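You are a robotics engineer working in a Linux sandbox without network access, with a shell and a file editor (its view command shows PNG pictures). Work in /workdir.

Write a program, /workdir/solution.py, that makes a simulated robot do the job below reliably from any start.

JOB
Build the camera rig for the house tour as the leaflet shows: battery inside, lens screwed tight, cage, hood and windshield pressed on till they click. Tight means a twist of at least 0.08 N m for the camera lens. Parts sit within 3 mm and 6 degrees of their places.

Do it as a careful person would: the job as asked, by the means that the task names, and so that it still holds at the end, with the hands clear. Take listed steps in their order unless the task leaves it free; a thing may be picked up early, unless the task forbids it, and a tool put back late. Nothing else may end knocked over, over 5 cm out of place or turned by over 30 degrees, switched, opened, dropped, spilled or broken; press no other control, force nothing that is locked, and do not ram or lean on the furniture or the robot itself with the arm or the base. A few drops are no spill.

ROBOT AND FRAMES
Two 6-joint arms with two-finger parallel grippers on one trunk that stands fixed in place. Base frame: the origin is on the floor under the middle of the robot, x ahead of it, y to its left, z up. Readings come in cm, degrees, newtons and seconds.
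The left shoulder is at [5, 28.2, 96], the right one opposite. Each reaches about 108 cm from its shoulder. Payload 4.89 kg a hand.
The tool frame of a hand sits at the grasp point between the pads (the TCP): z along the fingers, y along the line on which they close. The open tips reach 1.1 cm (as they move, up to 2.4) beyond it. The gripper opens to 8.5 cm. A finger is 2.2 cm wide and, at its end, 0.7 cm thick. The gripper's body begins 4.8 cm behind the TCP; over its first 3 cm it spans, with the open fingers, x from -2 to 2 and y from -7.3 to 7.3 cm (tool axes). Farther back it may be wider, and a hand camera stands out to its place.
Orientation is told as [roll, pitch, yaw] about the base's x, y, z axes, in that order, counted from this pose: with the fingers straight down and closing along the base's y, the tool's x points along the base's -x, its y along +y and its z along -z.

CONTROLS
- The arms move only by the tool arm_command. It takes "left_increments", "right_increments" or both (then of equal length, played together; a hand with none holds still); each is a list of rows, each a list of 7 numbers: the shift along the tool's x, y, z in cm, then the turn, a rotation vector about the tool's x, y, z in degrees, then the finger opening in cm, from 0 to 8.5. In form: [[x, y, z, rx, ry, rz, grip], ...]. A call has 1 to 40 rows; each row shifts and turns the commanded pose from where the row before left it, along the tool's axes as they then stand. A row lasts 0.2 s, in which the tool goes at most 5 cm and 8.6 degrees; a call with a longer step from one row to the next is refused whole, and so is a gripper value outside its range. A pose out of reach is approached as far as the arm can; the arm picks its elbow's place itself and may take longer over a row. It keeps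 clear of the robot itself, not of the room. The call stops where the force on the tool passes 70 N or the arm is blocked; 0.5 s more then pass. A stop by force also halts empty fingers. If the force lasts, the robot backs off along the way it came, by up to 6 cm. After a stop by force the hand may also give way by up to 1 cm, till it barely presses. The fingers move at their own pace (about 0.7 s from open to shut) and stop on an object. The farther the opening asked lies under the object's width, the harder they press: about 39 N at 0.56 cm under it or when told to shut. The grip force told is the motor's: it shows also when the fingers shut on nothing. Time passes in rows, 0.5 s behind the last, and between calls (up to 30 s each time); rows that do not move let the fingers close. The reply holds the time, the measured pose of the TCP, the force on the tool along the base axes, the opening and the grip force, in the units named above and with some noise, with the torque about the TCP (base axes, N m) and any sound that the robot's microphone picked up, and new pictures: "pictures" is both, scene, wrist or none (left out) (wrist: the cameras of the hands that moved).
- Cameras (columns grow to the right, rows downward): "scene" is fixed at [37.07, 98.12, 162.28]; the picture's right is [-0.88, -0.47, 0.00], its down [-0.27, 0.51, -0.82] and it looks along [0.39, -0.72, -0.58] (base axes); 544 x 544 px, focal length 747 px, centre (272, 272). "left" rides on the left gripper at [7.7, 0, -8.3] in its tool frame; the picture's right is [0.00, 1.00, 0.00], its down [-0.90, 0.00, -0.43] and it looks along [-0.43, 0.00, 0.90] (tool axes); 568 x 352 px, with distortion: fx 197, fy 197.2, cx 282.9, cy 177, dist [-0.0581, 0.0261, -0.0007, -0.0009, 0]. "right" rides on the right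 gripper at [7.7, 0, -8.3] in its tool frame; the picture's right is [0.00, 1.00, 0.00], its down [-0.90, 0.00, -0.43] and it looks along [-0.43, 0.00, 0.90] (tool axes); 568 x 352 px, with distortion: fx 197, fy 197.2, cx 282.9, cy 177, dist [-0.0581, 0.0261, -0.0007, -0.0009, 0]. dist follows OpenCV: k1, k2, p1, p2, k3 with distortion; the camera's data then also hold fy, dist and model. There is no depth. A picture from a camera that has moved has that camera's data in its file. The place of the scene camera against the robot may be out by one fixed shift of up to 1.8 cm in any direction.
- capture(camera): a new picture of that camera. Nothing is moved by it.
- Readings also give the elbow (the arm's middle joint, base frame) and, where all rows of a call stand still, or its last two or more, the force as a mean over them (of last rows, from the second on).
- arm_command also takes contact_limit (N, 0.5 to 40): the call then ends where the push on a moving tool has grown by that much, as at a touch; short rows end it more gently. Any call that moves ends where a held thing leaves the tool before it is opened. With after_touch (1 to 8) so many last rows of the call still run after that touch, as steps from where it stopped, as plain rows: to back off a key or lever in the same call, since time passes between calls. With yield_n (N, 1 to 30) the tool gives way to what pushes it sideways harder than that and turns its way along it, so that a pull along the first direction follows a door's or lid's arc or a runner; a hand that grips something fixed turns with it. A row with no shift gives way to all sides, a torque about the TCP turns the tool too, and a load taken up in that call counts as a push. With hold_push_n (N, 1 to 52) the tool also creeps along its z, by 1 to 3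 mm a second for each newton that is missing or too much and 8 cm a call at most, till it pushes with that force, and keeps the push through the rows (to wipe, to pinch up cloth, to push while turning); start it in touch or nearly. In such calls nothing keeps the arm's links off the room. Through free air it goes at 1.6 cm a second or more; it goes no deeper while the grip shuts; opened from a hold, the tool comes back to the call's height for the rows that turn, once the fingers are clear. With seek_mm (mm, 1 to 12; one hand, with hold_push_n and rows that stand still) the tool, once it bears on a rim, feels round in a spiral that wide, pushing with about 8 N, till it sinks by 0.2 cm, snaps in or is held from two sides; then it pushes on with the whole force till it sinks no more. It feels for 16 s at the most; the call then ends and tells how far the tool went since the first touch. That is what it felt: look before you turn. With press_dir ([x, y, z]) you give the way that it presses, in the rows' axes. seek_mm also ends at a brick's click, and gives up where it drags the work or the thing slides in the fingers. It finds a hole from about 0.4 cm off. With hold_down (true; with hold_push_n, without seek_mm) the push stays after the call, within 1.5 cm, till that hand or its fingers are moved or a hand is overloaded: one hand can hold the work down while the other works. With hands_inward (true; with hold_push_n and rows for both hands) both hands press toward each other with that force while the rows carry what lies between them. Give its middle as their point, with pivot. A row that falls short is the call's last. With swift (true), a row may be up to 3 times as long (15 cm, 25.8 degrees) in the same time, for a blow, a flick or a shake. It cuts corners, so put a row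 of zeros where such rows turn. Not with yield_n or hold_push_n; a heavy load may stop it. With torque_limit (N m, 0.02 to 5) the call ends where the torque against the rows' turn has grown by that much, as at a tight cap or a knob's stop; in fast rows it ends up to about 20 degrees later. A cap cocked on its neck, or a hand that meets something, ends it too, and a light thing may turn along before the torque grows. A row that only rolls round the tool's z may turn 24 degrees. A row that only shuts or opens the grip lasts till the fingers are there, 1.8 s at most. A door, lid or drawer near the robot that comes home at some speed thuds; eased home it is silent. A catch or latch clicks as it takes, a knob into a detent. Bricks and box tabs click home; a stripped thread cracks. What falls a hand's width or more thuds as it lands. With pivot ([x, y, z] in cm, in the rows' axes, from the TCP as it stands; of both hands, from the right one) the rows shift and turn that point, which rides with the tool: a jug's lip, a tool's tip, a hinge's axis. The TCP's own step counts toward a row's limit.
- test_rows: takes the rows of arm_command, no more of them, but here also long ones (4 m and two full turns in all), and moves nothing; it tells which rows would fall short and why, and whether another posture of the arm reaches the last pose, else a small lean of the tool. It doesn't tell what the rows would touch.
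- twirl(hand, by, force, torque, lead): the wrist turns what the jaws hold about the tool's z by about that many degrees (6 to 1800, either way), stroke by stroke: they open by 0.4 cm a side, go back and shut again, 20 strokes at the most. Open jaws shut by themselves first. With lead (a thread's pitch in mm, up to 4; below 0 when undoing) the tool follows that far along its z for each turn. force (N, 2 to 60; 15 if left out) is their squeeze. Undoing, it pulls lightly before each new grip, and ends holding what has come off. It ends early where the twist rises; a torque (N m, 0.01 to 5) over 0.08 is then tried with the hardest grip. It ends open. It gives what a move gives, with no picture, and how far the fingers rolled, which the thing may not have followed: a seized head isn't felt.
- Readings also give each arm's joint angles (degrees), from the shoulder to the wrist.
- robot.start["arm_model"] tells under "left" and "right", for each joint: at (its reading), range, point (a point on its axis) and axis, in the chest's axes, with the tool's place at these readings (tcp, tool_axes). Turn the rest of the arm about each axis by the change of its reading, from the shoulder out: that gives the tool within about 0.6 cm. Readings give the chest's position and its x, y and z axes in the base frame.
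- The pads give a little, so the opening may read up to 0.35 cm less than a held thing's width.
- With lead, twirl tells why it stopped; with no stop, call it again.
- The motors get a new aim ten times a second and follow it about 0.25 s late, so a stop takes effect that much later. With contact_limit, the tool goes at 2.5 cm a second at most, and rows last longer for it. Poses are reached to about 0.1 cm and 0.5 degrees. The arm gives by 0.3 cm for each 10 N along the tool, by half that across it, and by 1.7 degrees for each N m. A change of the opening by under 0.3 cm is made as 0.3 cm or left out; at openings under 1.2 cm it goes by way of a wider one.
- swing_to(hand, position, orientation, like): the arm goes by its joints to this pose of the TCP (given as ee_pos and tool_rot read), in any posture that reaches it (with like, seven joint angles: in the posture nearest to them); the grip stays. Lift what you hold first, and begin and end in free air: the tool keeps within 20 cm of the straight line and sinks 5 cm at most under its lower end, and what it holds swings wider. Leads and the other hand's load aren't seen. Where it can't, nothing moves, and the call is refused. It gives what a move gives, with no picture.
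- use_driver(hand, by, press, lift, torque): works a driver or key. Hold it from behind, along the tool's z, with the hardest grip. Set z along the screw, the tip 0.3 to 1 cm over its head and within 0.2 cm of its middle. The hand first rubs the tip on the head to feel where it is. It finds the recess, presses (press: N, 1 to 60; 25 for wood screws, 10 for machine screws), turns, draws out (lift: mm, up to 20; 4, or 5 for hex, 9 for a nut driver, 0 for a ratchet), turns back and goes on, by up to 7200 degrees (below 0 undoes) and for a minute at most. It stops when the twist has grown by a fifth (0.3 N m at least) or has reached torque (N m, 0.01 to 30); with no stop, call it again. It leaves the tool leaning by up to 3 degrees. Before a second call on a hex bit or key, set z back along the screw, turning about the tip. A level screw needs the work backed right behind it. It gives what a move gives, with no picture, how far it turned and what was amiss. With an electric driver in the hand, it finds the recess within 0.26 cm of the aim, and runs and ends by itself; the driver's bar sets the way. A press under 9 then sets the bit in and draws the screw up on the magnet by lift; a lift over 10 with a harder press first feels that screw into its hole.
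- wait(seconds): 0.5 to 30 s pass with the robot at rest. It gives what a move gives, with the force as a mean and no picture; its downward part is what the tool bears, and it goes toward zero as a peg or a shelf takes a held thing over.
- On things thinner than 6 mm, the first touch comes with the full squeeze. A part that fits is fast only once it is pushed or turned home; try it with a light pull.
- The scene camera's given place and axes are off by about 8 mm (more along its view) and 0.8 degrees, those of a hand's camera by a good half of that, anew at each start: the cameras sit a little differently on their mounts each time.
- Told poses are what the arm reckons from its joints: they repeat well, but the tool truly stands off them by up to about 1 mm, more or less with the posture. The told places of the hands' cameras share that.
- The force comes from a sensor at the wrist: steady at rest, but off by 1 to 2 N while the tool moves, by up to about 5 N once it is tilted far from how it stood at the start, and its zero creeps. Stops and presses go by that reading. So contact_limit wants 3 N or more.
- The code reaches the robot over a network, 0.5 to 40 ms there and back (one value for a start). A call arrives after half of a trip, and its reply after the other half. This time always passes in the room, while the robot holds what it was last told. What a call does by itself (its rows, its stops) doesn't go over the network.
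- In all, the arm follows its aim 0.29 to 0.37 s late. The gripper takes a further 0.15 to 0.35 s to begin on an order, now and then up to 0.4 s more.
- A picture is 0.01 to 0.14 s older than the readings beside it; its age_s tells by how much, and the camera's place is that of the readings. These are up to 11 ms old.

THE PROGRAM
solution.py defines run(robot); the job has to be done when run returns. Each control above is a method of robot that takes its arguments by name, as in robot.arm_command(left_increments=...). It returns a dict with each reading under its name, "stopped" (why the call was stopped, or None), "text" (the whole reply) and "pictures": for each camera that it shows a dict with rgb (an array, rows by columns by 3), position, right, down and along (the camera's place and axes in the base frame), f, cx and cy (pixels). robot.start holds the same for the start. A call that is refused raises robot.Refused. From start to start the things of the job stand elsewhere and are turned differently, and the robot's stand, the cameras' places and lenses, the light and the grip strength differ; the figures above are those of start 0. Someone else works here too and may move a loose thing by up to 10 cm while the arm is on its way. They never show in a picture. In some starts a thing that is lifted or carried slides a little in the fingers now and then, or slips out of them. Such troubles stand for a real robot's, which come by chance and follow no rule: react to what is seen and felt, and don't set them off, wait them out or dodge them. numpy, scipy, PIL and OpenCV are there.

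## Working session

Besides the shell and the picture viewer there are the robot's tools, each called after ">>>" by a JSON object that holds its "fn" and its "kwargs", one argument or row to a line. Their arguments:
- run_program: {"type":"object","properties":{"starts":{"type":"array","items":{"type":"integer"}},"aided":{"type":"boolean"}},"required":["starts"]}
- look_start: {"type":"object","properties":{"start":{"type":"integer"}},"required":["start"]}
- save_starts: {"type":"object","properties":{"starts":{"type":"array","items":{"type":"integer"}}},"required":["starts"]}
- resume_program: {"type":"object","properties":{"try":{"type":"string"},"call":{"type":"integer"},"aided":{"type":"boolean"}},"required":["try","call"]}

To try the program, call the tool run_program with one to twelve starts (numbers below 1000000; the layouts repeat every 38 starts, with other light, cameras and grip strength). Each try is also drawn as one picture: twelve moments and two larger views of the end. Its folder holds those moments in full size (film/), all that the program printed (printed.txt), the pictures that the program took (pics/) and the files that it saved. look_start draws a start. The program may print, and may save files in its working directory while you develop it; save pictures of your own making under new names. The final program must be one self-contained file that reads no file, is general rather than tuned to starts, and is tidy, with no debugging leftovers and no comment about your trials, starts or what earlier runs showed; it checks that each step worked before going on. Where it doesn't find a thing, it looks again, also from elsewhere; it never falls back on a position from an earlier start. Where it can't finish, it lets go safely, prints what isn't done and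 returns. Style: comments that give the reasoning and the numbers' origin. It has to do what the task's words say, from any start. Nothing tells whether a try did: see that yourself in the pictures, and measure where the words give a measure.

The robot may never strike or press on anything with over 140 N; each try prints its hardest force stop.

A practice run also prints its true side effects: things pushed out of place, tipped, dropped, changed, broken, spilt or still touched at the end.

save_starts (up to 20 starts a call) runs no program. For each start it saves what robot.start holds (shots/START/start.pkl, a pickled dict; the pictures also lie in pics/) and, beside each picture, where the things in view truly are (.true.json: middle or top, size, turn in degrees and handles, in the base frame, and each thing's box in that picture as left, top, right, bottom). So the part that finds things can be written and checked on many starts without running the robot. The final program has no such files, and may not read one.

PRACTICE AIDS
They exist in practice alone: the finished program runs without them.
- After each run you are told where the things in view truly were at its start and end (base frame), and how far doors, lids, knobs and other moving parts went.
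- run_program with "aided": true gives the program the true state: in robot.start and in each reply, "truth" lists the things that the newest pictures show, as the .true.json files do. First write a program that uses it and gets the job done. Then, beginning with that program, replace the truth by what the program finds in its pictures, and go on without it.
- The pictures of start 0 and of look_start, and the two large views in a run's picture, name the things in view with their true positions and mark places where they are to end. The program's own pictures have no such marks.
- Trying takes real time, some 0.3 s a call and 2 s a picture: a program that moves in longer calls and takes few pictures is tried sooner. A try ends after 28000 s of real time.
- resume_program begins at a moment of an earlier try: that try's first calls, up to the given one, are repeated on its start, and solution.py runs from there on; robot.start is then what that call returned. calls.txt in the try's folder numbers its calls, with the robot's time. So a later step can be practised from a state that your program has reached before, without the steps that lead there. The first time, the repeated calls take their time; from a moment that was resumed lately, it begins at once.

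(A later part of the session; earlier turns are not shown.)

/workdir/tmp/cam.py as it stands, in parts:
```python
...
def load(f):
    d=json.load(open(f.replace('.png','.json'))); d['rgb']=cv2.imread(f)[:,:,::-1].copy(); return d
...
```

```bash
cd /workdir && ls && wc -l src/* tmp/*.py && cat src/a_base.py src/b_shape.py
```

```text
pics
runs
shots
solution.py
src
start0
tmp
   89 src/a_base.py
  151 src/b_shape.py
   53 src/c_view.py
   80 src/d_kin.py
   64 tmp/ba.py
   10 tmp/cam.py
   24 tmp/crops.py
    5 tmp/dev.py
  105 tmp/dimfit.py
    8 tmp/explore1.py
   35 tmp/hand0.py
   38 tmp/kin.py
   63 tmp/models0.py
   40 tmp/mot.py
   15 tmp/show2.py
   19 tmp/show3.py
    8 tmp/t1.py
   20 tmp/t2.py
   49 tmp/t3.py
   41 tmp/t4.py
    7 tmp/truth.py
  924 total
import itertools

import cv2
import numpy as np
from scipy import ndimage
from scipy.spatial import ConvexHull
from scipy.spatial.transform import Rotation

# ----------------------------------------------------------------------------------------------
# Poses: 4 x 4 matrices, lengths in cm, angles in degrees
# ----------------------------------------------------------------------------------------------

X, Y, Z = np.eye(3)
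FINGERS_DOWN = np.diag([-1.0, 1.0, -1.0])       # the tool's axes at roll = pitch = yaw = 0


def unit(v):
    v = np.asarray(v, float)
    return v / np.maximum(np.linalg.norm(v, axis=-1, keepdims=True), 1e-12)


def pose(place=(0, 0, 0), axes=None):
    T = np.eye(4)
    T[:3, 3] = place
    if axes is not None:
        T[:3, :3] = axes
    return T


def shift(x=0.0, y=0.0, z=0.0):
    return pose((x, y, z))


def turn(axis, degrees=1.0):
    """A turn about the axis; an axis that is not a unit vector scales the angle."""
    return pose(axes=cv2.Rodrigues(np.radians(degrees) * np.asarray(axis, float))[0])


def inv(T):
    return pose(-T[:3, :3].T @ T[:3, 3], T[:3, :3].T)


def apply(T, points):
    """Points (n, 3) moved by one pose, or by each of a stack of poses."""
    points = np.asarray(points, float)
    if T.ndim == 2:
        return points @ T[:3, :3].T + T[:3, 3]
    return points @ np.swapaxes(T[..., :3, :3], -1, -2) + T[..., None, :3, 3]


def turn_vector(T):
    return Rotation.from_matrix(T[..., :3, :3]).as_rotvec(degrees=True)


def angle_between(a, b):
    return np.degrees(np.arccos(np.clip((unit(a) * unit(b)).sum(-1), -1, 1)))


def angle_about(axis, a, b):
    """The signed angle from a to b, seen along the unit axis."""
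    flat = (a * b).sum(-1) - (a * axis).sum(-1) * (b * axis).sum(-1)
    return np.degrees(np.arctan2((np.cross(a, b) * axis).sum(-1), flat))


def align(a, b):
    """The shortest turn that takes direction a to direction b."""
    return turn(unit(np.cross(a, b)), angle_between(a, b))


def frame(place, z, x):
    """The pose at place with this z axis, and its x axis as near to x as can be."""
    z = unit(z)
    y = unit(np.cross(z, x))
    return pose(place, np.stack([np.cross(y, z), y, z], 1))


def blend(A, B, share):
    between = pose(A[:3, 3] + share * (B[:3, 3] - A[:3, 3]), A[:3, :3])
    return between @ turn(turn_vector(inv(A) @ B), share)


def gap(A, B):
    """The distance and the angle between two poses."""
    return np.linalg.norm(A[:3, 3] - B[:3, 3]), np.linalg.norm(turn_vector(inv(A) @ B))


def wrap(degrees):
    return (degrees + 180) % 360 - 180


# ----------------------------------------------------------------------------------------------
# Solids: what a thing should look like from a given eye point
# ----------------------------------------------------------------------------------------------

class Block:
    """A convex solid, given by its corners."""

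    def __init__(self, corners, paint):
        self.corners, self.paint = np.array(corners, float), paint
        hull = ConvexHull(self.corners)
        self.planes = np.unique(hull.equations.round(7), axis=0)
        on = np.abs(self.corners @ self.planes[:, :3].T + self.planes[:, 3]) < 1e-5
        self.edges = [(self.corners[i], self.corners[j])
                      for i, j in itertools.combinations(hull.vertices, 2)
                      if (on[i] & on[j]).sum() >= 2]


class Turned:
    """A solid turned about an axis along z; its profile is a list of (radius, z)."""

    def __init__(self, profile, paint, centre=(0, 0)):
        self.profile, self.paint, self.centre = np.array(profile, float), paint, centre


def span(size):
    return (-size / 2, size / 2) if np.isscalar(size) else size


def box(x, y, z, paint):
    """Each extent is a (from, to) pair, or a size about zero."""
    return Block(list(itertools.product(span(x), span(y), span(z))), paint)


def walls(outer, inner, z, paint, x=0.0):
    """The four walls of a rectangular socket; outer and inner are sizes along x and y."""
    (a, b), (c, d) = np.array(outer) / 2, np.array(inner) / 2
    return [box((x - a, x + a), (d, b), z, paint), box((x - a, x + a), (-b, -d), z, paint),
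            box((x + c, x + a), (-d, d), z, paint), box((x - a, x - c), (-d, d), z, paint)]


class Shape:
    """A union of solids that can be hit by rays and tells where its edges are seen."""

    SPACING = 0.237     # between the points on an edge: 2 to 4 pixels at the usual distances

    def __init__(self, solids):
        self.blocks = [s for s in solids if isinstance(s, Block)]
        self.turned = [s for s in solids if isinstance(s, Turned)]
        most = max([len(b.planes) for b in self.blocks], default=1)
        self.planes = np.array([np.resize(b.planes, (most, 4)) for b in self.blocks])
        self.planes = self.planes.reshape(-1, most, 4)
        self.cones = np.array([[*s.centre, *a, *(b - a)] for s in self.turned
                               for a, b in zip(s.profile, s.profile[1:])]).reshape(-1, 6)
        self.paints = np.array([b.paint for b in self.blocks]
                               + [s.paint for s in self.turned for _ in s.profile[1:]])
        points, tangents = [], []
        for a, b in (edge for block in self.blocks for edge in block.edges):
            share = self.shares(np.linalg.norm(b - a))
            points.append(a + share[:, None] * (b - a))
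            tangents.append(np.tile(unit(b - a), (len(share), 1)))
        for s in self.turned:
            for radius, z in np.unique(s.profile[s.profile[:, 0] > 0], axis=0):
                a = 2 * np.pi * self.shares(2 * np.pi * radius)
                points.append(np.c_[radius * np.cos(a), radius * np.sin(a), 0 * a] + [*s.centre, z])
                tangents.append(np.c_[-np.sin(a), np.cos(a), 0 * a])
        self.points, self.tangents = np.vstack(points), np.vstack(tangents)
        self.sides = np.array([[cx, cy, r + s * dr, z + s * dz, dr, dz]
                               for cx, cy, r, z, dr, dz in self.cones if abs(dz) > 0.05
                               for s in self.shares(np.hypot(dr, dz))]).reshape(-1, 6)
        self.low, self.high = self.points.min(0), self.points.max(0)
        self.middle = (self.low + self.high) / 2
        self.radius = np.linalg.norm(self.points - self.middle, axis=1).max() + 0.1

    def shares(self, length):
        count = int(length / self.SPACING) + 1
        return (np.arange(count) + 0.5) / count

    def cast(self, eye, rays):
        """For unit rays from the eye: distance to the first surface, its normal, its paint."""
        depth, normal = np.full(len(rays), np.inf), np.zeros((len(rays), 3))
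        paint = np.full(len(rays), -1)
        toward = self.middle - eye
        near = np.flatnonzero(toward @ toward - (rays @ toward) ** 2 < self.radius ** 2)
        rays, each = rays[near], np.arange(len(near))
        if len(near) and self.blocks:
            slope = (rays @ self.planes[..., :3].reshape(-1, 3).T + 1e-12).reshape(
                len(rays), *self.planes.shape[:2])
            t = -(self.planes[..., :3] @ eye + self.planes[..., 3]) / slope
            entering = np.where(slope < 0, t, -np.inf)
            first = entering.max(2)
            first[(first > np.where(slope > 0, t, np.inf).min(2)) | (first < 0)] = np.inf
            which = first.argmin(1)
            depth[near], paint[near] = first[each, which], self.paints[which]
            normal[near] = self.planes[which, entering[each, which].argmax(1), :3]
        if len(near) and len(self.cones):
            cx, cy, r, z, dr, dz = self.cones.T
            climb = rays[:, 2:] + 1e-9
            u, v = rays[:, :1] / climb, rays[:, 1:2] / climb
            ax, ay = eye[0] - cx + u * (z - eye[2]), eye[1] - cy + v * (z - eye[2])
            a = (u * u + v * v) * dz * dz - dr * dr + 1e-12
            b = (ax * u + ay * v) * dz - r * dr
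            with np.errstate(invalid="ignore"):
                root = np.sqrt(b * b - a * (ax * ax + ay * ay - r * r))
            s = np.stack([(-b - root) / a, (-b + root) / a])
            t = (z + s * dz - eye[2]) / climb
            t = np.where((s >= 0) & (s <= 1) & (t > 0), t, np.inf).min(0)
            which = t.argmin(1)
            won = t[each, which] < depth[near]
            t, which, near = t[each, which][won], which[won], near[won]
            outward = unit(eye[:2] + t[:, None] * rays[won, :2] - self.cones[which, :2])
            n = unit(np.c_[outward * dz[which, None], -dr[which]])
            normal[near] = -n * np.sign((n * rays[won]).sum(1, keepdims=True))
            depth[near], paint[near] = t, self.paints[len(self.blocks) + which]
        paint[np.isinf(depth)] = -1
        return depth, normal, paint

    def contours(self, eye):
        """Points and tangents where the turned solids curve out of sight."""
        cx, cy, r, z, dr, dz = self.sides.T
        ex, ey = eye[0] - cx, eye[1] - cy
        with np.errstate(invalid="ignore"):
            half = np.arccos((r + (eye[2] - z) * dr / dz) / (np.hypot(ex, ey) + 1e-9))
        a = np.arctan2(ey, ex) + np.stack([half, -half])
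        points = np.stack([cx + r * np.cos(a), cy + r * np.sin(a), z + 0 * a], -1)
        tangents = unit(np.stack([dr * np.cos(a), dr * np.sin(a), dz + 0 * a], -1))
        return points.reshape(-1, 3), tangents.reshape(-1, 3)

    def outline(self, eye, step=1):
        """The edge points that the eye sees: their numbers, places, the direction across
        each edge, and the paints on its two sides (-1: whatever lies behind).

        A ray just to either side of a point tells whether something hides it, and whether it
        is an edge at all or only a seam between two solids."""
        points, tangents = (np.vstack(pair) for pair in
                            zip((self.points, self.tangents), self.contours(eye)))
        index = np.flatnonzero(~np.isnan(points[:, 0]))[::step]
        points, tangents = points[index], tangents[index]
        distance = np.linalg.norm(points - eye, axis=1)
        across = np.cross(tangents, unit(points - eye))
        end_on = np.linalg.norm(across, axis=1) < 0.3
        across = unit(across)
        rays = unit(np.vstack([points - 0.003 * across, points + 0.003 * across]) - eye)
        depth, normal, paint = (np.reshape(v, (2, len(points), *v.shape[1:]))
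                                for v in self.cast(eye, rays))
        depth = np.minimum(depth - distance, 9.0)
        real = ((paint[0] != paint[1]) | (np.abs(depth[0] - depth[1]) > 0.3)
                | ((normal[0] * normal[1]).sum(1) < 0.75))
        seen = real & ~end_on & (np.abs(depth.min(0)) < 0.3) & (depth.max(0) > -0.08)
        return index[seen], points[seen], across[seen], paint.T[seen]
```

```bash
cd /workdir && cat src/c_view.py src/d_kin.py tmp/dev.py tmp/hand0.py tmp/truth.py tmp/cam.py solution.py
```

```text
# ----------------------------------------------------------------------------------------------
# Pictures
# ----------------------------------------------------------------------------------------------

# Where a hand's camera is meant to sit in the tool frame (x: picture's right, z: its view).
CAMERA_MOUNT = frame((7.7, 0, -8.3), (-0.4304, 0, 0.9026), Y)


class View:
    """One picture of a hand's camera."""

    def __init__(self, picture, eye=None):
        self.rgb = np.asarray(picture["rgb"])
        self.told = frame(np.array(picture["position"]), picture["along"], picture["right"])
        self.eye = eye
        self.focal = np.array([picture["f"], picture.get("fy", picture["f"])])
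        self.centre = np.array([picture["cx"], picture["cy"]])
        self.dist = np.array(picture.get("dist", np.zeros(5)), float)

    @property
    def pose(self):
        return self.told @ self.eye.error

    def pixels(self, points):
        """Where points in the camera's own frame are seen (OpenCV's lens model)."""
        depth = np.maximum(points[..., 2], 0.5)
        x, y = points[..., 0] / depth, points[..., 1] / depth
        k1, k2, p1, p2, k3 = self.dist
        r2 = x * x + y * y
        scale = 1 + r2 * (k1 + r2 * (k2 + r2 * k3))
        return self.centre + self.focal * np.stack(
            [x * scale + 2 * p1 * x * y + p2 * (r2 + 2 * x * x),
             y * scale + 2 * p2 * x * y + p1 * (r2 + 2 * y * y)], -1)

    def project(self, points):
        return self.pixels(apply(inv(self.pose), points))

    def rays(self, pixels):
        """Unit rays in the camera's own frame."""
        flat = cv2.undistortPointsIter(((pixels - self.centre) / self.focal).reshape(-1, 1, 2),
                                       np.eye(3), self.dist, None, None, (3, 20, 1e-7))[:, 0]
        return unit(np.c_[flat, np.ones(len(flat))])

    def inside(self, pixels, margin=0):
        size = np.array(self.rgb.shape[1::-1])
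        return ((pixels >= margin) & (pixels <= size - 1 - margin)).all(-1)


class Eye:
    def __init__(self):
        self.error = np.eye(4)


# ----------------------------------------------------------------------------------------------
# Kinematics
# ----------------------------------------------------------------------------------------------

JOINTS = [0, 1, 3, 4, 5, 6]     # of the seven readings the third belongs to no joint


def rotated(v, axis, degrees):
    a = np.radians(degrees)[..., None]
    along = axis * (axis * v).sum(-1, keepdims=True)
    return along + (v - along) * np.cos(a) + np.cross(axis, v) * np.sin(a)


class Kinematics:
    """One arm as robot.start describes it: a vertical axis, three parallel ones and a wrist."""

    def __init__(self, start, side):
        model, chest = start["arm_model"][side], np.array(start["chest position"])
        self.at = np.array(model["at"])[JOINTS]
        self.low, self.high = np.array(model["range"])[JOINTS].T
        self.axes = unit(np.array(model["axis"])[JOINTS])
        self.points = np.array(model["point"])[JOINTS] + chest
        x, _, z = np.array(model["tool_axes"])
        self.tool = frame(np.array(model["tcp"]) + chest, z, x)
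        self.hand_length = (self.tool[:3, 3] - self.points[4]) @ z
        self.wrist = self.tool[:3, 3] - self.hand_length * z

    def links(self, q):
        """How each of the six links has moved from its described place: (n, 6, 4, 4)."""
        q = np.atleast_2d(q)
        T, moved = np.eye(4), []
        for i in range(6):
            step = np.tile(np.eye(4), (len(q), 1, 1))
            step[:, :3, :3] = Rotation.from_rotvec(
                (q[:, i:i + 1] - self.at[i]) * self.axes[i], degrees=True).as_matrix()
            step[:, :3, 3] = self.points[i] - step[:, :3, :3] @ self.points[i]
            T = T @ step
            moved.append(T)
        return np.stack(moved, 1)

    def forward(self, q):
        return self.links(q)[:, 5] @ self.tool

    def inverse(self, T):
        """Joint angles (n, 6) for a stack of poses, NaN where out of reach.

        Elbow and wrist stay bent the way they are at the start, so that any two solutions
        are joined by a path that meets no singular posture."""
        T = np.reshape(T, (-1, 4, 4))
        (up, n0, _, _, a5, _), (base, shoulder, elbow, pitch, _, _) = self.axes, self.points
        x, z = T[:, :3, 0], T[:, :3, 2]
        wrist = T[:, :3, 3] - self.hand_length * z
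        ahead = unit(np.cross(n0, up)) * np.sign(np.cross(n0, up) @ (self.wrist - base))
        aside = (self.wrist - base) @ n0
        with np.errstate(invalid="ignore"):
            out = np.sqrt((np.cross(wrist - base, up) ** 2).sum(1) - aside ** 2)
            q1 = angle_about(up, out[:, None] * ahead + aside * n0, wrist - base)
            # With the first joint turned back, the next three make a chain in one plane.
            x, z, wrist = (rotated(v, up, -q1) for v in (x, z, wrist - base))
            axis5 = unit(np.cross(n0, z)) * np.sign(np.cross(n0, self.tool[:3, 2]) @ a5)
            target = base + wrist - axis5 * ((self.wrist - pitch) @ a5) - shoulder
            upper, fore, target = (v - n0 * (v @ n0)[..., None]
                                   for v in (elbow - shoulder, pitch - elbow, target))
            bent = angle_about(n0, upper, fore)
            cosine = ((target ** 2).sum(1) - upper @ upper - fore @ fore) / (
                2 * np.linalg.norm(upper) * np.linalg.norm(fore))
            q3 = np.sign(bent) * np.degrees(np.arccos(cosine)) - bent
        q2 = angle_about(n0, upper + rotated(fore, n0, q3), target)
        total = angle_about(n0, a5, axis5)
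        x, z = (rotated(v, n0, -total) for v in (x, z))
        q5 = angle_about(a5, self.tool[:3, 2], z)
        q6 = angle_about(self.axes[5], self.tool[:3, 0], rotated(x, a5, -q5))
        signs = [1, 1, np.sign(self.axes[2] @ n0), np.sign(self.axes[3] @ n0), 1, 1]
        q = self.at + np.stack([q1, q2, q3, total - q2 - q3, q5, q6], 1) * signs
        middle = (self.low + self.high) / 2
        q = middle + wrap(q - middle)
        q[~((q >= self.low) & (q <= self.high)).all(1)] = np.nan
        return q

import sys,glob,pickle,json,time
for _f in sorted(glob.glob('/workdir/src/[a-z]_*.py')):
    exec(compile(open(_f).read(),_f,'exec'))
np.set_printoptions(precision=2,suppress=True,linewidth=170)
def start(i): return pickle.load(open(f'/workdir/shots/{i}/start.pkl','rb'))
from dev import *
def tool_pose(p,a): return pose(p,Rotation.from_euler('xyz',a,degrees=True).as_matrix()@FINGERS_DOWN)
class H:
    def __init__(s,robot,side,st=None):
        s.robot=robot; s.side=side; s.kin=Kinematics(st or robot.start,side); s.take(robot.start); s.grip=min(8.5,s.width)
    def take(s,r):
        h=s.side; s.r=r
        s.T=tool_pose(r[h+'_ee_pos'],r[h+'_tool_rot']); s.q=np.array(r[h+'_joint angles'])[JOINTS]
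        s.width=r[h+'_width']; s.F=np.array(r[h+'_contact_force']); s.M=np.array(r[h+'_ft_torque'])
        return r
    def cmd(s,rows,**kw):
        for i in range(0,len(rows),40):
            r=s.take(s.robot.arm_command(**{s.side+'_increments':rows[i:i+40]},**kw))
            if r['stopped']: print('STOP',s.side,r['stopped']); break
        s.grip=rows[-1][6]
        return r
    def path(s,Ts,grip=None,**kw):
        rows=[]; A=s.T
        for B in Ts:
            D=inv(A)@B; rows.append([*D[:3,3].tolist(),*turn_vector(D).tolist(),s.grip if grip is None else grip]); A=B
        return s.cmd(rows,**kw)
    def line(s,T,v=3.,w=8.,**kw):
        d,a=gap(s.T,T); n=max(1,int(np.ceil(d/v)),int(np.ceil(a/w)))
        return s.path([blend(s.T,T,(i+1)/n) for i in range(n)],**kw)
    def ok(s,T): return not np.isnan(s.kin.inverse(T)).any()
    def goto(s,T,**kw):
        q=s.kin.inverse(T)[0]
        if np.isnan(q).any(): print('unreachable',s.side); return None
        Ts=s.kin.forward(np.linspace(s.q,q,30)); g=np.array([gap(a,b) for a,b in zip(Ts,Ts[1:])]).max(0)*29
        n=int(max(g[0]/4.5,g[1]/8))+1
        Ts=list(s.kin.forward(np.linspace(s.q,q,n+1)))[1:]; Ts[-1]=T
        return s.path(Ts,**kw)
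    def still(s,n=1,grip=None,**kw):
        return s.cmd([[0,0,0,0,0,0,s.grip if grip is None else grip]]*n,**kw)
    def shot(s): return s.robot.capture(camera=s.side)
import json
def things(i):
    t=[]
    for c in ['scene','left','right']:
        for x in json.load(open(f'/workdir/shots/{i}/pics/000_{c}.true.json'))['things']:
            if not any(y['name']==x['name'] and y['centre']==x['centre'] for y in t): t.append(x)
    return t
import numpy as np, cv2, json
def load(f):
    d=json.load(open(f.replace('.png','.json'))); d['rgb']=cv2.imread(f)[:,:,::-1].copy(); return d
def project(d,P):
    R=np.array([d['right'],d['down'],d['along']]); X=(P-np.array(d['position']))@R.T
    x=X[...,0]/X[...,2]; y=X[...,1]/X[...,2]
    if 'dist' in d:
        k1,k2,p1,p2,k3=d['dist']; r2=x*x+y*y; f=1+k1*r2+k2*r2*r2
        x,y=x*f+2*p1*x*y+p2*(r2+2*x*x), y*f+p1*(r2+2*y*y)+2*p2*x*y
    return np.stack([d['f']*x+d['cx'],d.get('fy',d['f'])*y+d['cy']],-1)
import sys; sys.path.insert(0,'/workdir/tmp')
from hand0 import *
def aim(cam,target,rolls=np.arange(0,360,15)):
    F=frame(cam,np.array(target,float)-cam,Y)
    return np.array([F@turn(Z,r)@turn(X,-12)@inv(CAMERA_MOUNT) for r in rolls])
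SURVEY=[((58,44,102),(80,38),Y),((58,12,102),(80,20),Y),((70,20,104),(79,0),X),((80,6,102),(83,24),X),((76,28,102),(92,28),Y),((88,32,104),(83,30),X),((80,58,102),(82,38),X)]
def run(robot):
    A={h:H(robot,h) for h in ('left','right')}
    park={h:tool_pose([55,sg*50,104],[0,0,0]) for h,sg in (('left',1),('right',-1))}
    A['right'].goto(park['right'])
    log=[]
    for h,sg in (('left',1),('right',-1)):
        a=A[h]
        for c,t,wide in SURVEY:
            Ts=aim(np.array(c)*[1,sg,1.],(t[0],t[1]*sg,75)); q=a.kin.inverse(Ts)
            cost=np.abs(q-a.q).max(1)/300-np.abs(Ts[:,:3,1]@wide)+(q[:,2]<12)
            if np.isnan(cost).all(): print('no',c); continue
            T=Ts[np.nanargmin(cost)]
            a.goto(T); a.still(1,pictures='wrist'); log.append((h,a.T.tolist(),a.width,a.q.tolist()))
        a.goto(park[h])
    json.dump(log,open('log.json','w'))
```

```bash
cd /workdir && cat tmp/models0.py && cat tmp/dims.json && cat tmp/dimfit.py
```

```text
from dev import *
BLACK, GREY, LIGHT, METAL, RED, BLUE, GLASS, GREEN, ORANGE, YELLOW, PANEL, GOLD = range(12)
class D(dict):
    __getattr__=dict.__getitem__
P={}
P['tripod']=D(cx=3.6,cy=3.0,ix=2.6,iy=2.0,top=10.0,hub_r=2.2,hub_top=4.0,hub_bot=2.4,r0=1.5,r1=9.4,w0=2.2,w1=1.3,z0=3.9,z1=0.95,t0=1.4,t1=0.55,fr=0.6,fat=8.8,floor=5.0)
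def tripod(p):
    s=walls((p.cx,p.cy),(p.ix,p.iy),(p.floor,p.top),BLACK)+[box(p.cx,p.cy,(p.hub_top,p.floor),BLACK),Turned([(0,p.hub_bot),(p.hub_r,p.hub_bot),(p.hub_r,p.hub_top),(0,p.hub_top)],BLACK)]
    for a in (90,210,330):
        R=turn(Z,a)
        c=[(p.r0,y,z) for y in span(p.w0) for z in (p.z0-p.t0,p.z0)]+[(p.r1,y,z) for y in span(p.w1) for z in (p.z1-p.t1,p.z1)]
        s.append(Block(apply(R,c),GREY))
    return s
P['battery']=D(x=2.4,y=1.8,z=6.2)
def battery(p): return [box(p.x,p.y,(0,p.z),BLUE)]
P['cage']=D(sx=4.5,sy=3.9,ix=3.7,iy=3.1,deep=1.0,jx=2.8,jy=2.2,p0=3.1,p1=3.6,len=16.4,w=3.7,tw=4.0,tx=6.4,tix=5.8,tiy=3.4,ttop=4.6,tfl=3.6,mx=-6.7,mr=1.3,mi=0.85,mtop=5.2,lx=6.7,lo=2.3,li=1.5,ltop=5.0)
def cage(p):
    s=walls((p.sx,p.sy),(p.ix,p.iy),(0,p.p0),RED)+walls((p.ix,p.iy),(p.jx,p.jy),(p.deep,p.p0),RED)+[box(p.len,p.w,(p.p0,p.p1),RED)]+walls((p.tx,p.tw),(p.tix,p.tiy),(p.p1,p.ttop),RED)
    s+=[Turned([(p.mr,p.p1),(p.mr,p.mtop),(p.mi,p.mtop),(p.mi,p.p1)],BLACK,(p.mx,0))]+walls((p.lo,p.lo),(p.li,p.li),(p.p1,p.ltop),METAL,p.lx)
    return s
P['camera']=D(x=5.6,y=5.6,z=3.0,my=0.6,rr=1.6,rz=3.05,mr=1.1,mz=3.65,gr=0.75,gz=3.7,bx=1.7,bz=1.5,br=0.4,sx=4.6,s0=-1.4,s1=2.2)
def camera(p):
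    a=np.radians(np.arange(0,360,45)+22.5)
    return [box(p.x,p.y,(0,p.z),LIGHT),box(p.sx,(p.s0,p.s1),(-0.02,0),BLACK),Turned([(p.rr,p.z),(p.rr,p.rz),(0,p.rz)],GREY,(0,p.my)),Turned([(p.mr,p.rz),(p.mr,p.mz),(0,p.mz)],METAL,(0,p.my)),Turned([(p.gr,p.mz),(p.gr,p.gz),(0,p.gz)],GREEN,(0,p.my)),
       Block([(p.bx+p.br*np.cos(t),y,p.bz+p.br*np.sin(t)) for t in a for y in (p.y/2-0.1,p.y/2+0.03)],RED)]
P['lens']=D(ir=1.15,iz=0.7,r=1.6,k0=0.8,kr=1.65,k1=1.95,z1=2.3,fr=1.38,top=2.95,gr=1.15)
def lens(p):
    return [Turned([(0,p.iz),(p.ir,p.iz),(p.ir,0),(p.r,0),(p.kr,p.k0),(p.kr,p.z1),(p.fr,p.z1),(p.fr,p.top),(p.gr,p.top)],BLACK),Turned([(p.gr,p.top),(0,p.top+0.045)],GLASS)]
P['hood']=D(i0=1.45,r0=1.85,z1=0.7,r1=2.0,top=2.0,i1=1.65,z2=0.7)
def hood(p):
    return [Turned([(p.i0,0),(p.r0,0),(p.r0,p.z1),(p.r1,p.z1),(p.r1,p.top),(p.i1,p.top),(p.i1,p.z2),(p.i0,p.z2),(p.i0,0)],GREY)]
P['light']=D(fx=1.3,fy=1.3,fz=2.2,w=5.4,back=1.1,face=-1.0,top=6.4,front=-1.8,slot=-1.5,sw=4.8,ow=3.9,sz=2.5,lz=2.9,pw=4.0,p0=2.8,p1=6.25)
def light(p):
    s=[box(p.fx,p.fy,(0,p.fz),BLACK),box(p.w,(p.face,p.back),(p.fz,p.top),BLACK),box(p.sw,(p.front,p.face),(p.fz,p.sz),BLACK),box(p.sw,(p.front,p.slot),(p.sz,p.lz),BLACK),box(p.pw,(p.face-0.02,p.face),(p.p0,p.p1),PANEL)]
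    for g in (1,-1):
        s+=[box((g*p.sw/2,g*p.w/2),(p.front,p.face),(p.fz,p.top),BLACK),box((g*p.ow/2,g*p.sw/2),(p.front,p.slot),(p.lz,p.top),BLACK)]
    return s
P['filter']=D(w=4.6,t=0.3,h=5.3,cx=0.45,cz=0.45)
def filter(p):
    return [Block([(g*x,y,z) for g in (1,-1) for y in span(p.t) for x,z in ((p.w/2,0),(p.w/2,p.h-p.cz),(p.w/2-p.cx,p.h))],ORANGE)]
P['microphone']=D(r=0.78,c0=3.6,c1=4.1,cr=1.1,hr=0.8,h=7.8,top=8.1,tr=0.55)
def microphone(p):
    return [Turned([(0,0),(p.r,0),(p.r,p.c0)],BLACK),Turned([(0,p.c0),(p.cr,p.c0),(p.cr,p.c1),(p.hr,p.c1),(p.hr,p.h),(p.tr,p.top),(0,p.top)],METAL)]
P['windshield']=D(ir=0.85,iz=3.5,br=1.4,bz=0.4,r=1.7,z1=4.2,r2=1.42,z2=5.0,r3=0.8,z3=5.55,top=5.7)
def windshield(p):
    return [Turned([(0,p.iz),(p.ir,p.iz),(p.ir,0),(p.br,0),(p.r,p.bz),(p.r,p.z1),(p.r2,p.z2),(p.r3,p.z3),(0,p.top)],YELLOW)]
P['pad']=D(rub=0.13,w=2.2,t=0.68,len=3.75,c=0.35,bw=1.5,bt=1.25,b0=0.65,b1=1.2,bc=0.9)
def pad(p):
    return [Block([(g*x,y,z) for g in (1,-1) for y in ys for x,z in ((p.w/2,-p.len),(p.w/2,-p.c*1.6),(p.w/2-p.c*.47,-p.c*.47),(p.w/2-p.c*1.6,0))],c) for ys,c in (((0,p.rub),BLACK),((p.rub,p.t),GREY))]+[Block([(x,y,z) for x in (-1.3,1.3) for y in (0.2,1.6) for z in (-p.len-.01,-6)],BLACK),
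      Block([(x,y,z) for x in span(p.bw) for y,z in ((p.t,-p.len),(p.bt,-p.len),(p.bt,-p.b1),(p.bc,-p.b0),(p.t,-p.b0))],BLACK)]
def tip(w): return -3.285+np.sqrt(32.66-(w/2-0.58)**2)
def gripper(w):
    t=tip(w); s=[box(4,7.6,(-12,-5.0),BLACK)]
    for g in (1,-1):
        s+=[box(2.3,(g*w/2,g*(w/2+1.3)),(t-3.75,t+.05),BLACK),
            Block([(x,g*y,z) for x in (-2,2) for y,z in ((w/2-.1,t-4.6),(w/2+.2,t-3.8),(w/2+1.5,t-3.7),(w/2+3.3,t-4.9),(7.2,-10),(1,-8.5))],BLACK)]
    return Shape(s)
import os
if os.path.exists('/workdir/tmp/dims.json'):
    for k,v in json.load(open('/workdir/tmp/dims.json')).items():
        if k in P: P[k].update({a:b for a,b in v.items() if a in P[k]})
def shape(n,p=None): return Shape(globals()[n](p or P[n]))
TN={'tripod':'tripod grip','battery':'battery pack','cage':'camera cage','camera':'video camera','lens':'camera lens','hood':'lens hood','light':'video light','filter':'light filter','microphone':'microphone','windshield':'foam windshield'}
{"tripod": {"cx": 3.545456533662516, "cy": 2.950274787103442, "ix": 2.4980788616216896, "iy": 1.9028115386491358, "top": 10.0, "hub_r": 2.39614186476746, "hub_top": 4.000568731796231, "hub_bot": 2.398752486366962, "r0": 1.5, "r1": 9.225874700404777, "w0": 2.235438086077227, "w1": 1.4175956351587629, "z0": 3.8294939744036727, "z1": 1.0825427425248244, "t0": 1.6314335591685454, "t1": 0.6802394570785798, "fr": 0.6, "fat": 8.8, "floor": 5.0}, "battery": {"x": 2.393749122945263, "y": 1.7904417900716973, "z": 6.2}, "cage": {"sx": 4.555664055858313, "sy": 3.9801014242597867, "ix": 3.6255560032741054, "iy": 3.0368393165295524, "deep": 1.0560293236835896, "jx": 2.8154275600878282, "jy": 2.2399695111044386, "p0": 2.8474036477303235, "p1": 3.3942054632224523, "len": 16.39087497997356, "w": 3.9302287980054404, "tw":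 3.971838359525761, "tx": 6.477702528889695, "tix": 5.7341381635642685, "tiy": 3.3322234900436856, "ttop": 4.557497515508719, "tfl": 3.6, "mx": -6.7163069987089035, "mr": 1.2951328559945816, "mi": 0.8622378247553114, "mtop": 5.17149350321114, "lx": 6.911247956753996, "lo": 2.3804042741912688, "li": 1.4746864625203813, "ltop": 4.967052380757731}, "camera": {"x": 5.625758198631861, "y": 5.539929746205121, "z": 3.1946193155903795, "my": 0.5543401328740025, "rr": 1.636416519957227, "rz": 3.2006731558910615, "mr": 1.2005875238529675, "mz": 3.6120789723462314, "gr": 0.8222443574165409, "gz": 3.72017383614289, "bx": 1.7060480991641311, "bz": 1.573758056378029, "br": 0.5177577233651404, "sx": 4.367447728106793, "s0": -1.3069661953234148, "s1": 2.364000612993261}, "lens": {"ir": 1.2193015704963275, "iz": 0.65423414516624, "r": 1.6107062309335634, "k0": 0.8088434942677666, "kr": 1.683437828103294, "k1": 1.6774900420425, "z1": 2.2765105595807373, "fr": 1.3261490604294681, "top": 3.0742659745207406, "gr": 1.1044997455279646}, "hood": {"i0": 1.4535437023526119, "r0": 1.8124178462449092, "z1": 0.7150842712572266, "r1": 2.054862523406025, "top": 2.001688285809281, "i1": 1.6842732330194998, "z2": 0.7993329044540256}, "light": {"fx": 1.3645001113146003, "fy": 1.3979675878506106, "fz": 2.156944183479323, "w": 5.36123189912656, "back": 1.1577655006850756, "face": -1.0054376912511978, "top": 6.455966983608286, "front": -1.6929412088368376, "slot": -1.4066767312602966, "sw": 4.750673663362928, "ow": 4.0850578414728504, "sz": 2.554879535754161, "lz": 2.8896462483283654, "pw": 3.9784298966784344, "p0": 2.8619265390043855, "p1": 6.261102442865821}, "filter": {"w": 4.587414895214201, "t": 0.24097973601589887, "h": 5.337884812162432, "cx": 0.38395751250962046, "cz": 0.4980739453244886}, "microphone":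 {"r": 0.7596788547069943, "c0": 3.819300732685791, "c1": 4.25472010900902, "cr": 1.0931635401450328, "hr": 0.8061722016222957, "h": 7.851743092774507, "top": 8.177317270901902, "tr": 0.6043945534997462}, "windshield": {"ir": 0.85, "iz": 3.5, "br": 1.3978344910257603, "bz": 0.4169827918654, "r": 1.6878645386888445, "z1": 4.140130668119213, "r2": 1.5456906576419454, "z2": 4.788015838943771, "r3": 1.1801486142641904, "z3": 5.389773025270323, "top": 5.7}, "pad": {"rub": 0.14953860030502508, "w": 2.189036214855236, "t": 0.6696146574026443, "len": 3.7593093793157997, "c": 0.30330156507160666, "bw": 1.3757109919739852, "bt": 1.3481518034957896, "b0": 0.6604130525205599, "b1": 1.1591628008599482, "bc": 1.1460749925370224}}from models0 import *
import cam as camio
from truth import things
def samp(img,px):
    px=px.astype(np.float32); return cv2.remap(img,px[...,0],px[...,1],cv2.INTER_CUBIC,borderMode=cv2.BORDER_REPLICATE)
GAM=1.0
def prep(v): 
    if not hasattr(v,'lin'): v.lin=((v.rgb/255.)**GAM).astype(np.float32)
def measure(v,px,nrm,sig,R=None):
    R=R or 3*sig+1.5; s=np.arange(-R,R+.01,.5); tg=nrm[:,::-1]*[1,-1]
    prof=np.mean([samp(v.lin,px[:,None]+s[None,:,None]*nrm[:,None]+k*tg[:,None]) for k in (-1,0,1)],0)
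    prof=np.maximum(prof,1e-4)
    g=np.linalg.norm(ndimage.gaussian_filter1d(prof,1.2,axis=1,order=1),axis=2)*2
    lev=ndimage.gaussian_filter1d(prof.mean(2),4,axis=1)
    rel=g/(lev+0.1)
    pk=(g[:,1:-1]>g[:,:-2])&(g[:,1:-1]>=g[:,2:])
    sc=pk*np.minimum(rel[:,1:-1],0.12)*np.exp(-.5*(s[1:-1]/sig)**2)
    k=sc.argmax(1)+1; e=np.arange(len(k))
    a,b,c=g[e,k-1],g[e,k],g[e,k+1]
    off=s[k]+0.5*np.clip(0.5*(a-c)/np.minimum(a-2*b+c,-1e-9),-1,1)
    w=np.clip((rel[e,k]-0.015)/0.08,0,1)*(sc.max(1)>0)
    return off,w
def dT(x): return pose(x[:3],turn(x[3:]) [:3,:3])
def allpts(sh,eye): return np.vstack([sh.points,sh.contours(eye)[0]])
def finger_mask(px,width=8.5): return (px[:,1]>283)|((px[:,1]>212)&((px[:,0]<218)|(px[:,0]>348)))
class Inst:
    def __init__(s,name,T,obs,prior=None):  # obs: (view, carrier pose, occluder fn)
        s.name=name; s.T=T; s.obs=obs; s.T0=T.copy(); s.prior=np.array([1,1,1,10,10,10.]) if prior is None else np.array(prior)
def solve(insts,eyes,free,sigs=(3,2,1.5,1,1,.8,.8),verbose=True):
    names=sorted({i.name for i in insts})
    keys=[(n,k) for n in names for k in P[n] if k in free.get(n,()) or free.get(n)=='all']
    P0={k:P[k[0]][k[1]] for k in keys}
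    N=6*len(insts)+6*len(eyes)+len(keys)
    for sig in sigs:
        SH={n:shape(n) for n in names}; SD={}
        for n,k in keys:
            p=D(P[n]); p[k]+=1e-4; SD[n,k]=shape(n,p)
        Hs=np.zeros((N,N)); b=np.zeros(N); rep=[]
        for ii,it in enumerate(insts):
            sh=SH[it.name]; rr=[];ww=[]
            for v,A,occ in it.obs:
                prep(v); C=inv(v.pose)@A@it.T; eye=inv(C)[:3,3]
                idx,pts,ac,pa=sh.outline(eye)
                if not len(idx): continue
                pc=apply(C,pts); px=v.pixels(pc); ok=v.inside(px,5)&~occ(v,pc,px)
                if ok.sum()<5: continue
                idx,pts,ac,pc,px=idx[ok],pts[ok],ac[ok],pc[ok],px[ok]
                nrm=unit(v.pixels(pc+0.01*ac@C[:3,:3].T)-px)
                off,w=measure(v,px,nrm,sig)
                G=np.stack([((v.pixels(pc+1e-3*e)-px)*nrm).sum(1)/1e-3 for e in np.eye(3)],1); Go=G@C[:3,:3]
                Jm=np.zeros((len(px),N)); Jm[:,6*ii:6*ii+6]=np.c_[Go,np.radians(np.cross(pts,Go))]
                if v.eye in eyes:
                    o=6*len(insts)+6*eyes.index(v.eye); Jm[:,o:o+6]=-np.c_[G,np.radians(np.cross(pc,G))]
                for kk,(n,k) in enumerate(keys):
                    if n==it.name:
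                        q=allpts(SD[n,k],eye)
                        if len(q)==len(sh.points)+2*len(sh.sides):
                            d=np.nan_to_num((q[idx]-pts)/1e-4)
                            if np.abs(d).max()<30: Jm[:,N-len(keys)+kk]=(d*Go).sum(1)
                w2=w/(1+(off/(0.6*sig))**2)
                Hs+=Jm.T@(Jm*w2[:,None]); b+=Jm.T@(w2*off); rr.append(off); ww.append(w)
            pr=1/it.prior**2*1.0; E=inv(it.T0)@it.T
            Hs[range(6*ii,6*ii+6),range(6*ii,6*ii+6)]+=pr; b[6*ii:6*ii+6]-=pr*np.r_[E[:3,3],turn_vector(E)]
            if rr:
                rr=np.concatenate(rr); ww=np.concatenate(ww); rep.append('%s n%d w%.2f med%.2f'%(it.name,len(rr),ww.mean(),np.median(np.abs(rr[ww>.5]))))
        o=6*len(insts)
        for k,e in enumerate(eyes):
            r=range(o+6*k,o+6*k+6); Hs[r,r]+=4; b[r]-=4*np.r_[e.error[:3,3],turn_vector(e.error)]
        for kk,k in enumerate(keys):
            j=N-len(keys)+kk; Hs[j,j]+=50; b[j]-=10*(P[k[0]][k[1]]-P0[k])
        x=np.linalg.solve(Hs,b)
        for ii,it in enumerate(insts): it.T=it.T@dT(x[6*ii:6*ii+6])
        for k,e in enumerate(eyes): e.error=e.error@dT(x[o+6*k:o+6*k+6])
        for kk,(n,k) in enumerate(keys): P[n][k]+=float(x[N-len(keys)+kk])
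    if verbose:
        print(' | '.join(rep)); sd=np.sqrt(np.diag(np.linalg.inv(Hs)))[N-len(keys):]
        for e in eyes: print('eye',e.error[:3,3].round(3),turn_vector(e.error).round(3))
        for n in names:
            if any(k[0]==n for k in keys): print(n,' '.join('%s=%.2f%s'%(k[1],P[n][k[1]],'?' if s>.03 else '') for k,s in zip(keys,sd) if k[0]==n))
def overlay(v,sh,T,n=300,half=None,draw=True):
    C=inv(v.pose)@T; c=apply(C,sh.middle); half=half or sh.radius*1.05
    F=frame(c,c,X); u,w=np.meshgrid(np.linspace(-half,half,n),np.linspace(-half,half,n))
    m=v.pixels(apply(F,np.stack([u,w,0*u],-1))).astype(np.float32)
    im=(255*(cv2.remap(v.rgb,m[...,0],m[...,1],cv2.INTER_CUBIC)/255.)**.65).astype(np.uint8)
    if draw:
        idx,pts,ac,pa=sh.outline(inv(C)[:3,3]); q=apply(inv(F)@C,pts); D_=np.linalg.norm(c); q=q[:,:2]*(D_/(D_+q[:,2:]))
        for a in (q+half)/(2*half)*(n-1): cv2.circle(im,(int(a[0]*16),int(a[1]*16)),14,(0,255,0),-1,cv2.LINE_AA,4)
    return im
def grid(ims,cols,out='/workdir/tmp/a.png'):
    ims=list(ims); ims+=[np.zeros_like(ims[0])]*(-len(ims)%cols)
    cv2.imwrite(out,np.vstack([np.hstack(ims[i:i+cols]) for i in range(0,len(ims),cols)])[:,:,::-1])
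def truth_pose(n,t):
    sh=shape(n); T=pose(t['centre'])@turn(Z,t['yaw'])@pose(-sh.middle); return T
def table_insts(run,st):
    log=json.load(open(run+'/log.json')); fs=sorted(glob.glob(run+'/pics/*.png'))[3:]
    cal=pickle.load(open(run+'/cal.pkl','rb')); eyes={}
    for h in cal:
        eyes[h]=Eye(); x=cal[h].copy(); zt=CAMERA_MOUNT[2,:3]; x[:3]-=zt*(zt@x[:3]); eyes[h].error=dT(x)
    T={t['name']:t for t in things(st)}; out=[]
    for n,tn in TN.items():
        if T[tn]['tilt']>5: continue
        obs=[(View(camio.load(f),eyes['left' if 'left' in f else 'right']),np.eye(4),lambda v,pc,px:finger_mask(px)) for f,l in zip(fs,log) if l[0]==tn]
        if len(obs)>2: out.append(Inst(n,truth_pose(n,T[tn]),obs,[1,1,.002,.02 if n!='filter' else 5,.02,10]))
    return out,list(eyes.values())
def save(): json.dump(P,open('/workdir/tmp/dims.json','w'))
```

```bash
cd /workdir && ls runs runs/006_start18/pics | head -80; python3 -c "
import json
t=json.load(open('shots/0/pics/000_scene.true.json'))
print(t.keys())
for x in t['things']: print(x)
"
```

```text
runs:
003_start0
004_start18
004_start20
005_start18
006_start18
007_start14
007_start20
008_start36
009_start14
010_start0
010_start1
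010_start10
010_start11
010_start2
010_start3
010_start4
010_start5
010_start6
010_start7
010_start8
010_start9

runs/006_start18/pics:
000_left.json
000_left.png
000_right.json
000_right.png
000_scene.json
000_scene.png
007_left.json
007_left.png
010_left.json
010_left.png
012_left.json
012_left.png
015_left.json
015_left.png
017_left.json
017_left.png
031_right.json
031_right.png
033_right.json
033_right.png
036_right.json
036_right.png
038_right.json
038_right.png
041_right.json
041_right.png
dict_keys(['time_s', 'things'])
{'name': 'tripod grip', 'centre': [86.8, 2.1, 79.0], 'size': [16.6, 14.6, 10.0], 'yaw': 171.0, 'tilt': 0, 'foot_top_z': [74.0, 84.0], 'box': [221, 265, 304, 347]}
{'name': 'battery pack', 'centre': [85.2, 19.5, 77.9], 'size': [2.4, 1.8, 6.2], 'yaw': -178.0, 'tilt': 0, 'foot_top_z': [74.8, 81.0], 'box': [229, 333, 248, 371]}
{'name': 'video camera', 'centre': [73.5, 27.3, 76.6], 'size': [5.6, 5.6, 3.7], 'yaw': -30.0, 'tilt': 0, 'foot_top_z': [74.8, 78.5], 'box': [253, 389, 303, 440]}
{'name': 'video light', 'centre': [86.6, -27.7, 78.0], 'size': [5.4, 2.9, 6.4], 'yaw': -104.0, 'tilt': 0, 'foot_top_z': [74.8, 81.2], 'box': [332, 198, 359, 232]}
{'name': 'light filter', 'centre': [76.2, -37.8, 77.4], 'size': [4.6, 0.3, 5.3], 'yaw': -100.0, 'tilt': 3, 'foot_top_z': [74.8, 80.1], 'box': [401, 197, 415, 221]}
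{'name': 'microphone', 'centre': [91.3, -41.8, 78.8], 'size': [2.2, 2.2, 8.1], 'yaw': -21.0, 'tilt': 0, 'foot_top_z': [74.8, 82.9], 'box': [347, 164, 356, 198]}
{'name': 'camera cage', 'centre': [93.0, 33.6, 77.4], 'size': [16.4, 4.0, 5.2], 'yaw': 111.0, 'tilt': 0, 'foot_top_z': [74.8, 80.0], 'box': [122, 346, 174, 431]}
{'name': 'camera lens', 'centre': [68.9, -34.7, 75.7], 'size': [3.3, 3.3, 3.0], 'yaw': 88.0, 'tilt': 90, 'foot_top_z': [73.9, 77.4], 'box': [425, 224, 444, 242]}
{'name': 'lens hood', 'centre': [98.2, -32.3, 75.5], 'size': [4.1, 3.9, 2.0], 'yaw': 140.0, 'tilt': 19, 'foot_top_z': [73.7, 77.4], 'box': [296, 198, 315, 213]}
{'name': 'foam windshield', 'centre': [75.5, -24.9, 77.6], 'size': [3.4, 3.4, 5.7], 'yaw': -68.0, 'tilt': 0, 'foot_top_z': [74.8, 80.5], 'box': [380, 226, 399, 255]}
{'name': 'parts board', 'centre': [84.6, -31.7, 75.2], 'size': [24.0, 25.0, 2.4], 'yaw': -100.0, 'tilt': 0, 'foot_top_z': [74.0, 76.4], 'box': [281, 186, 438, 273]}
```

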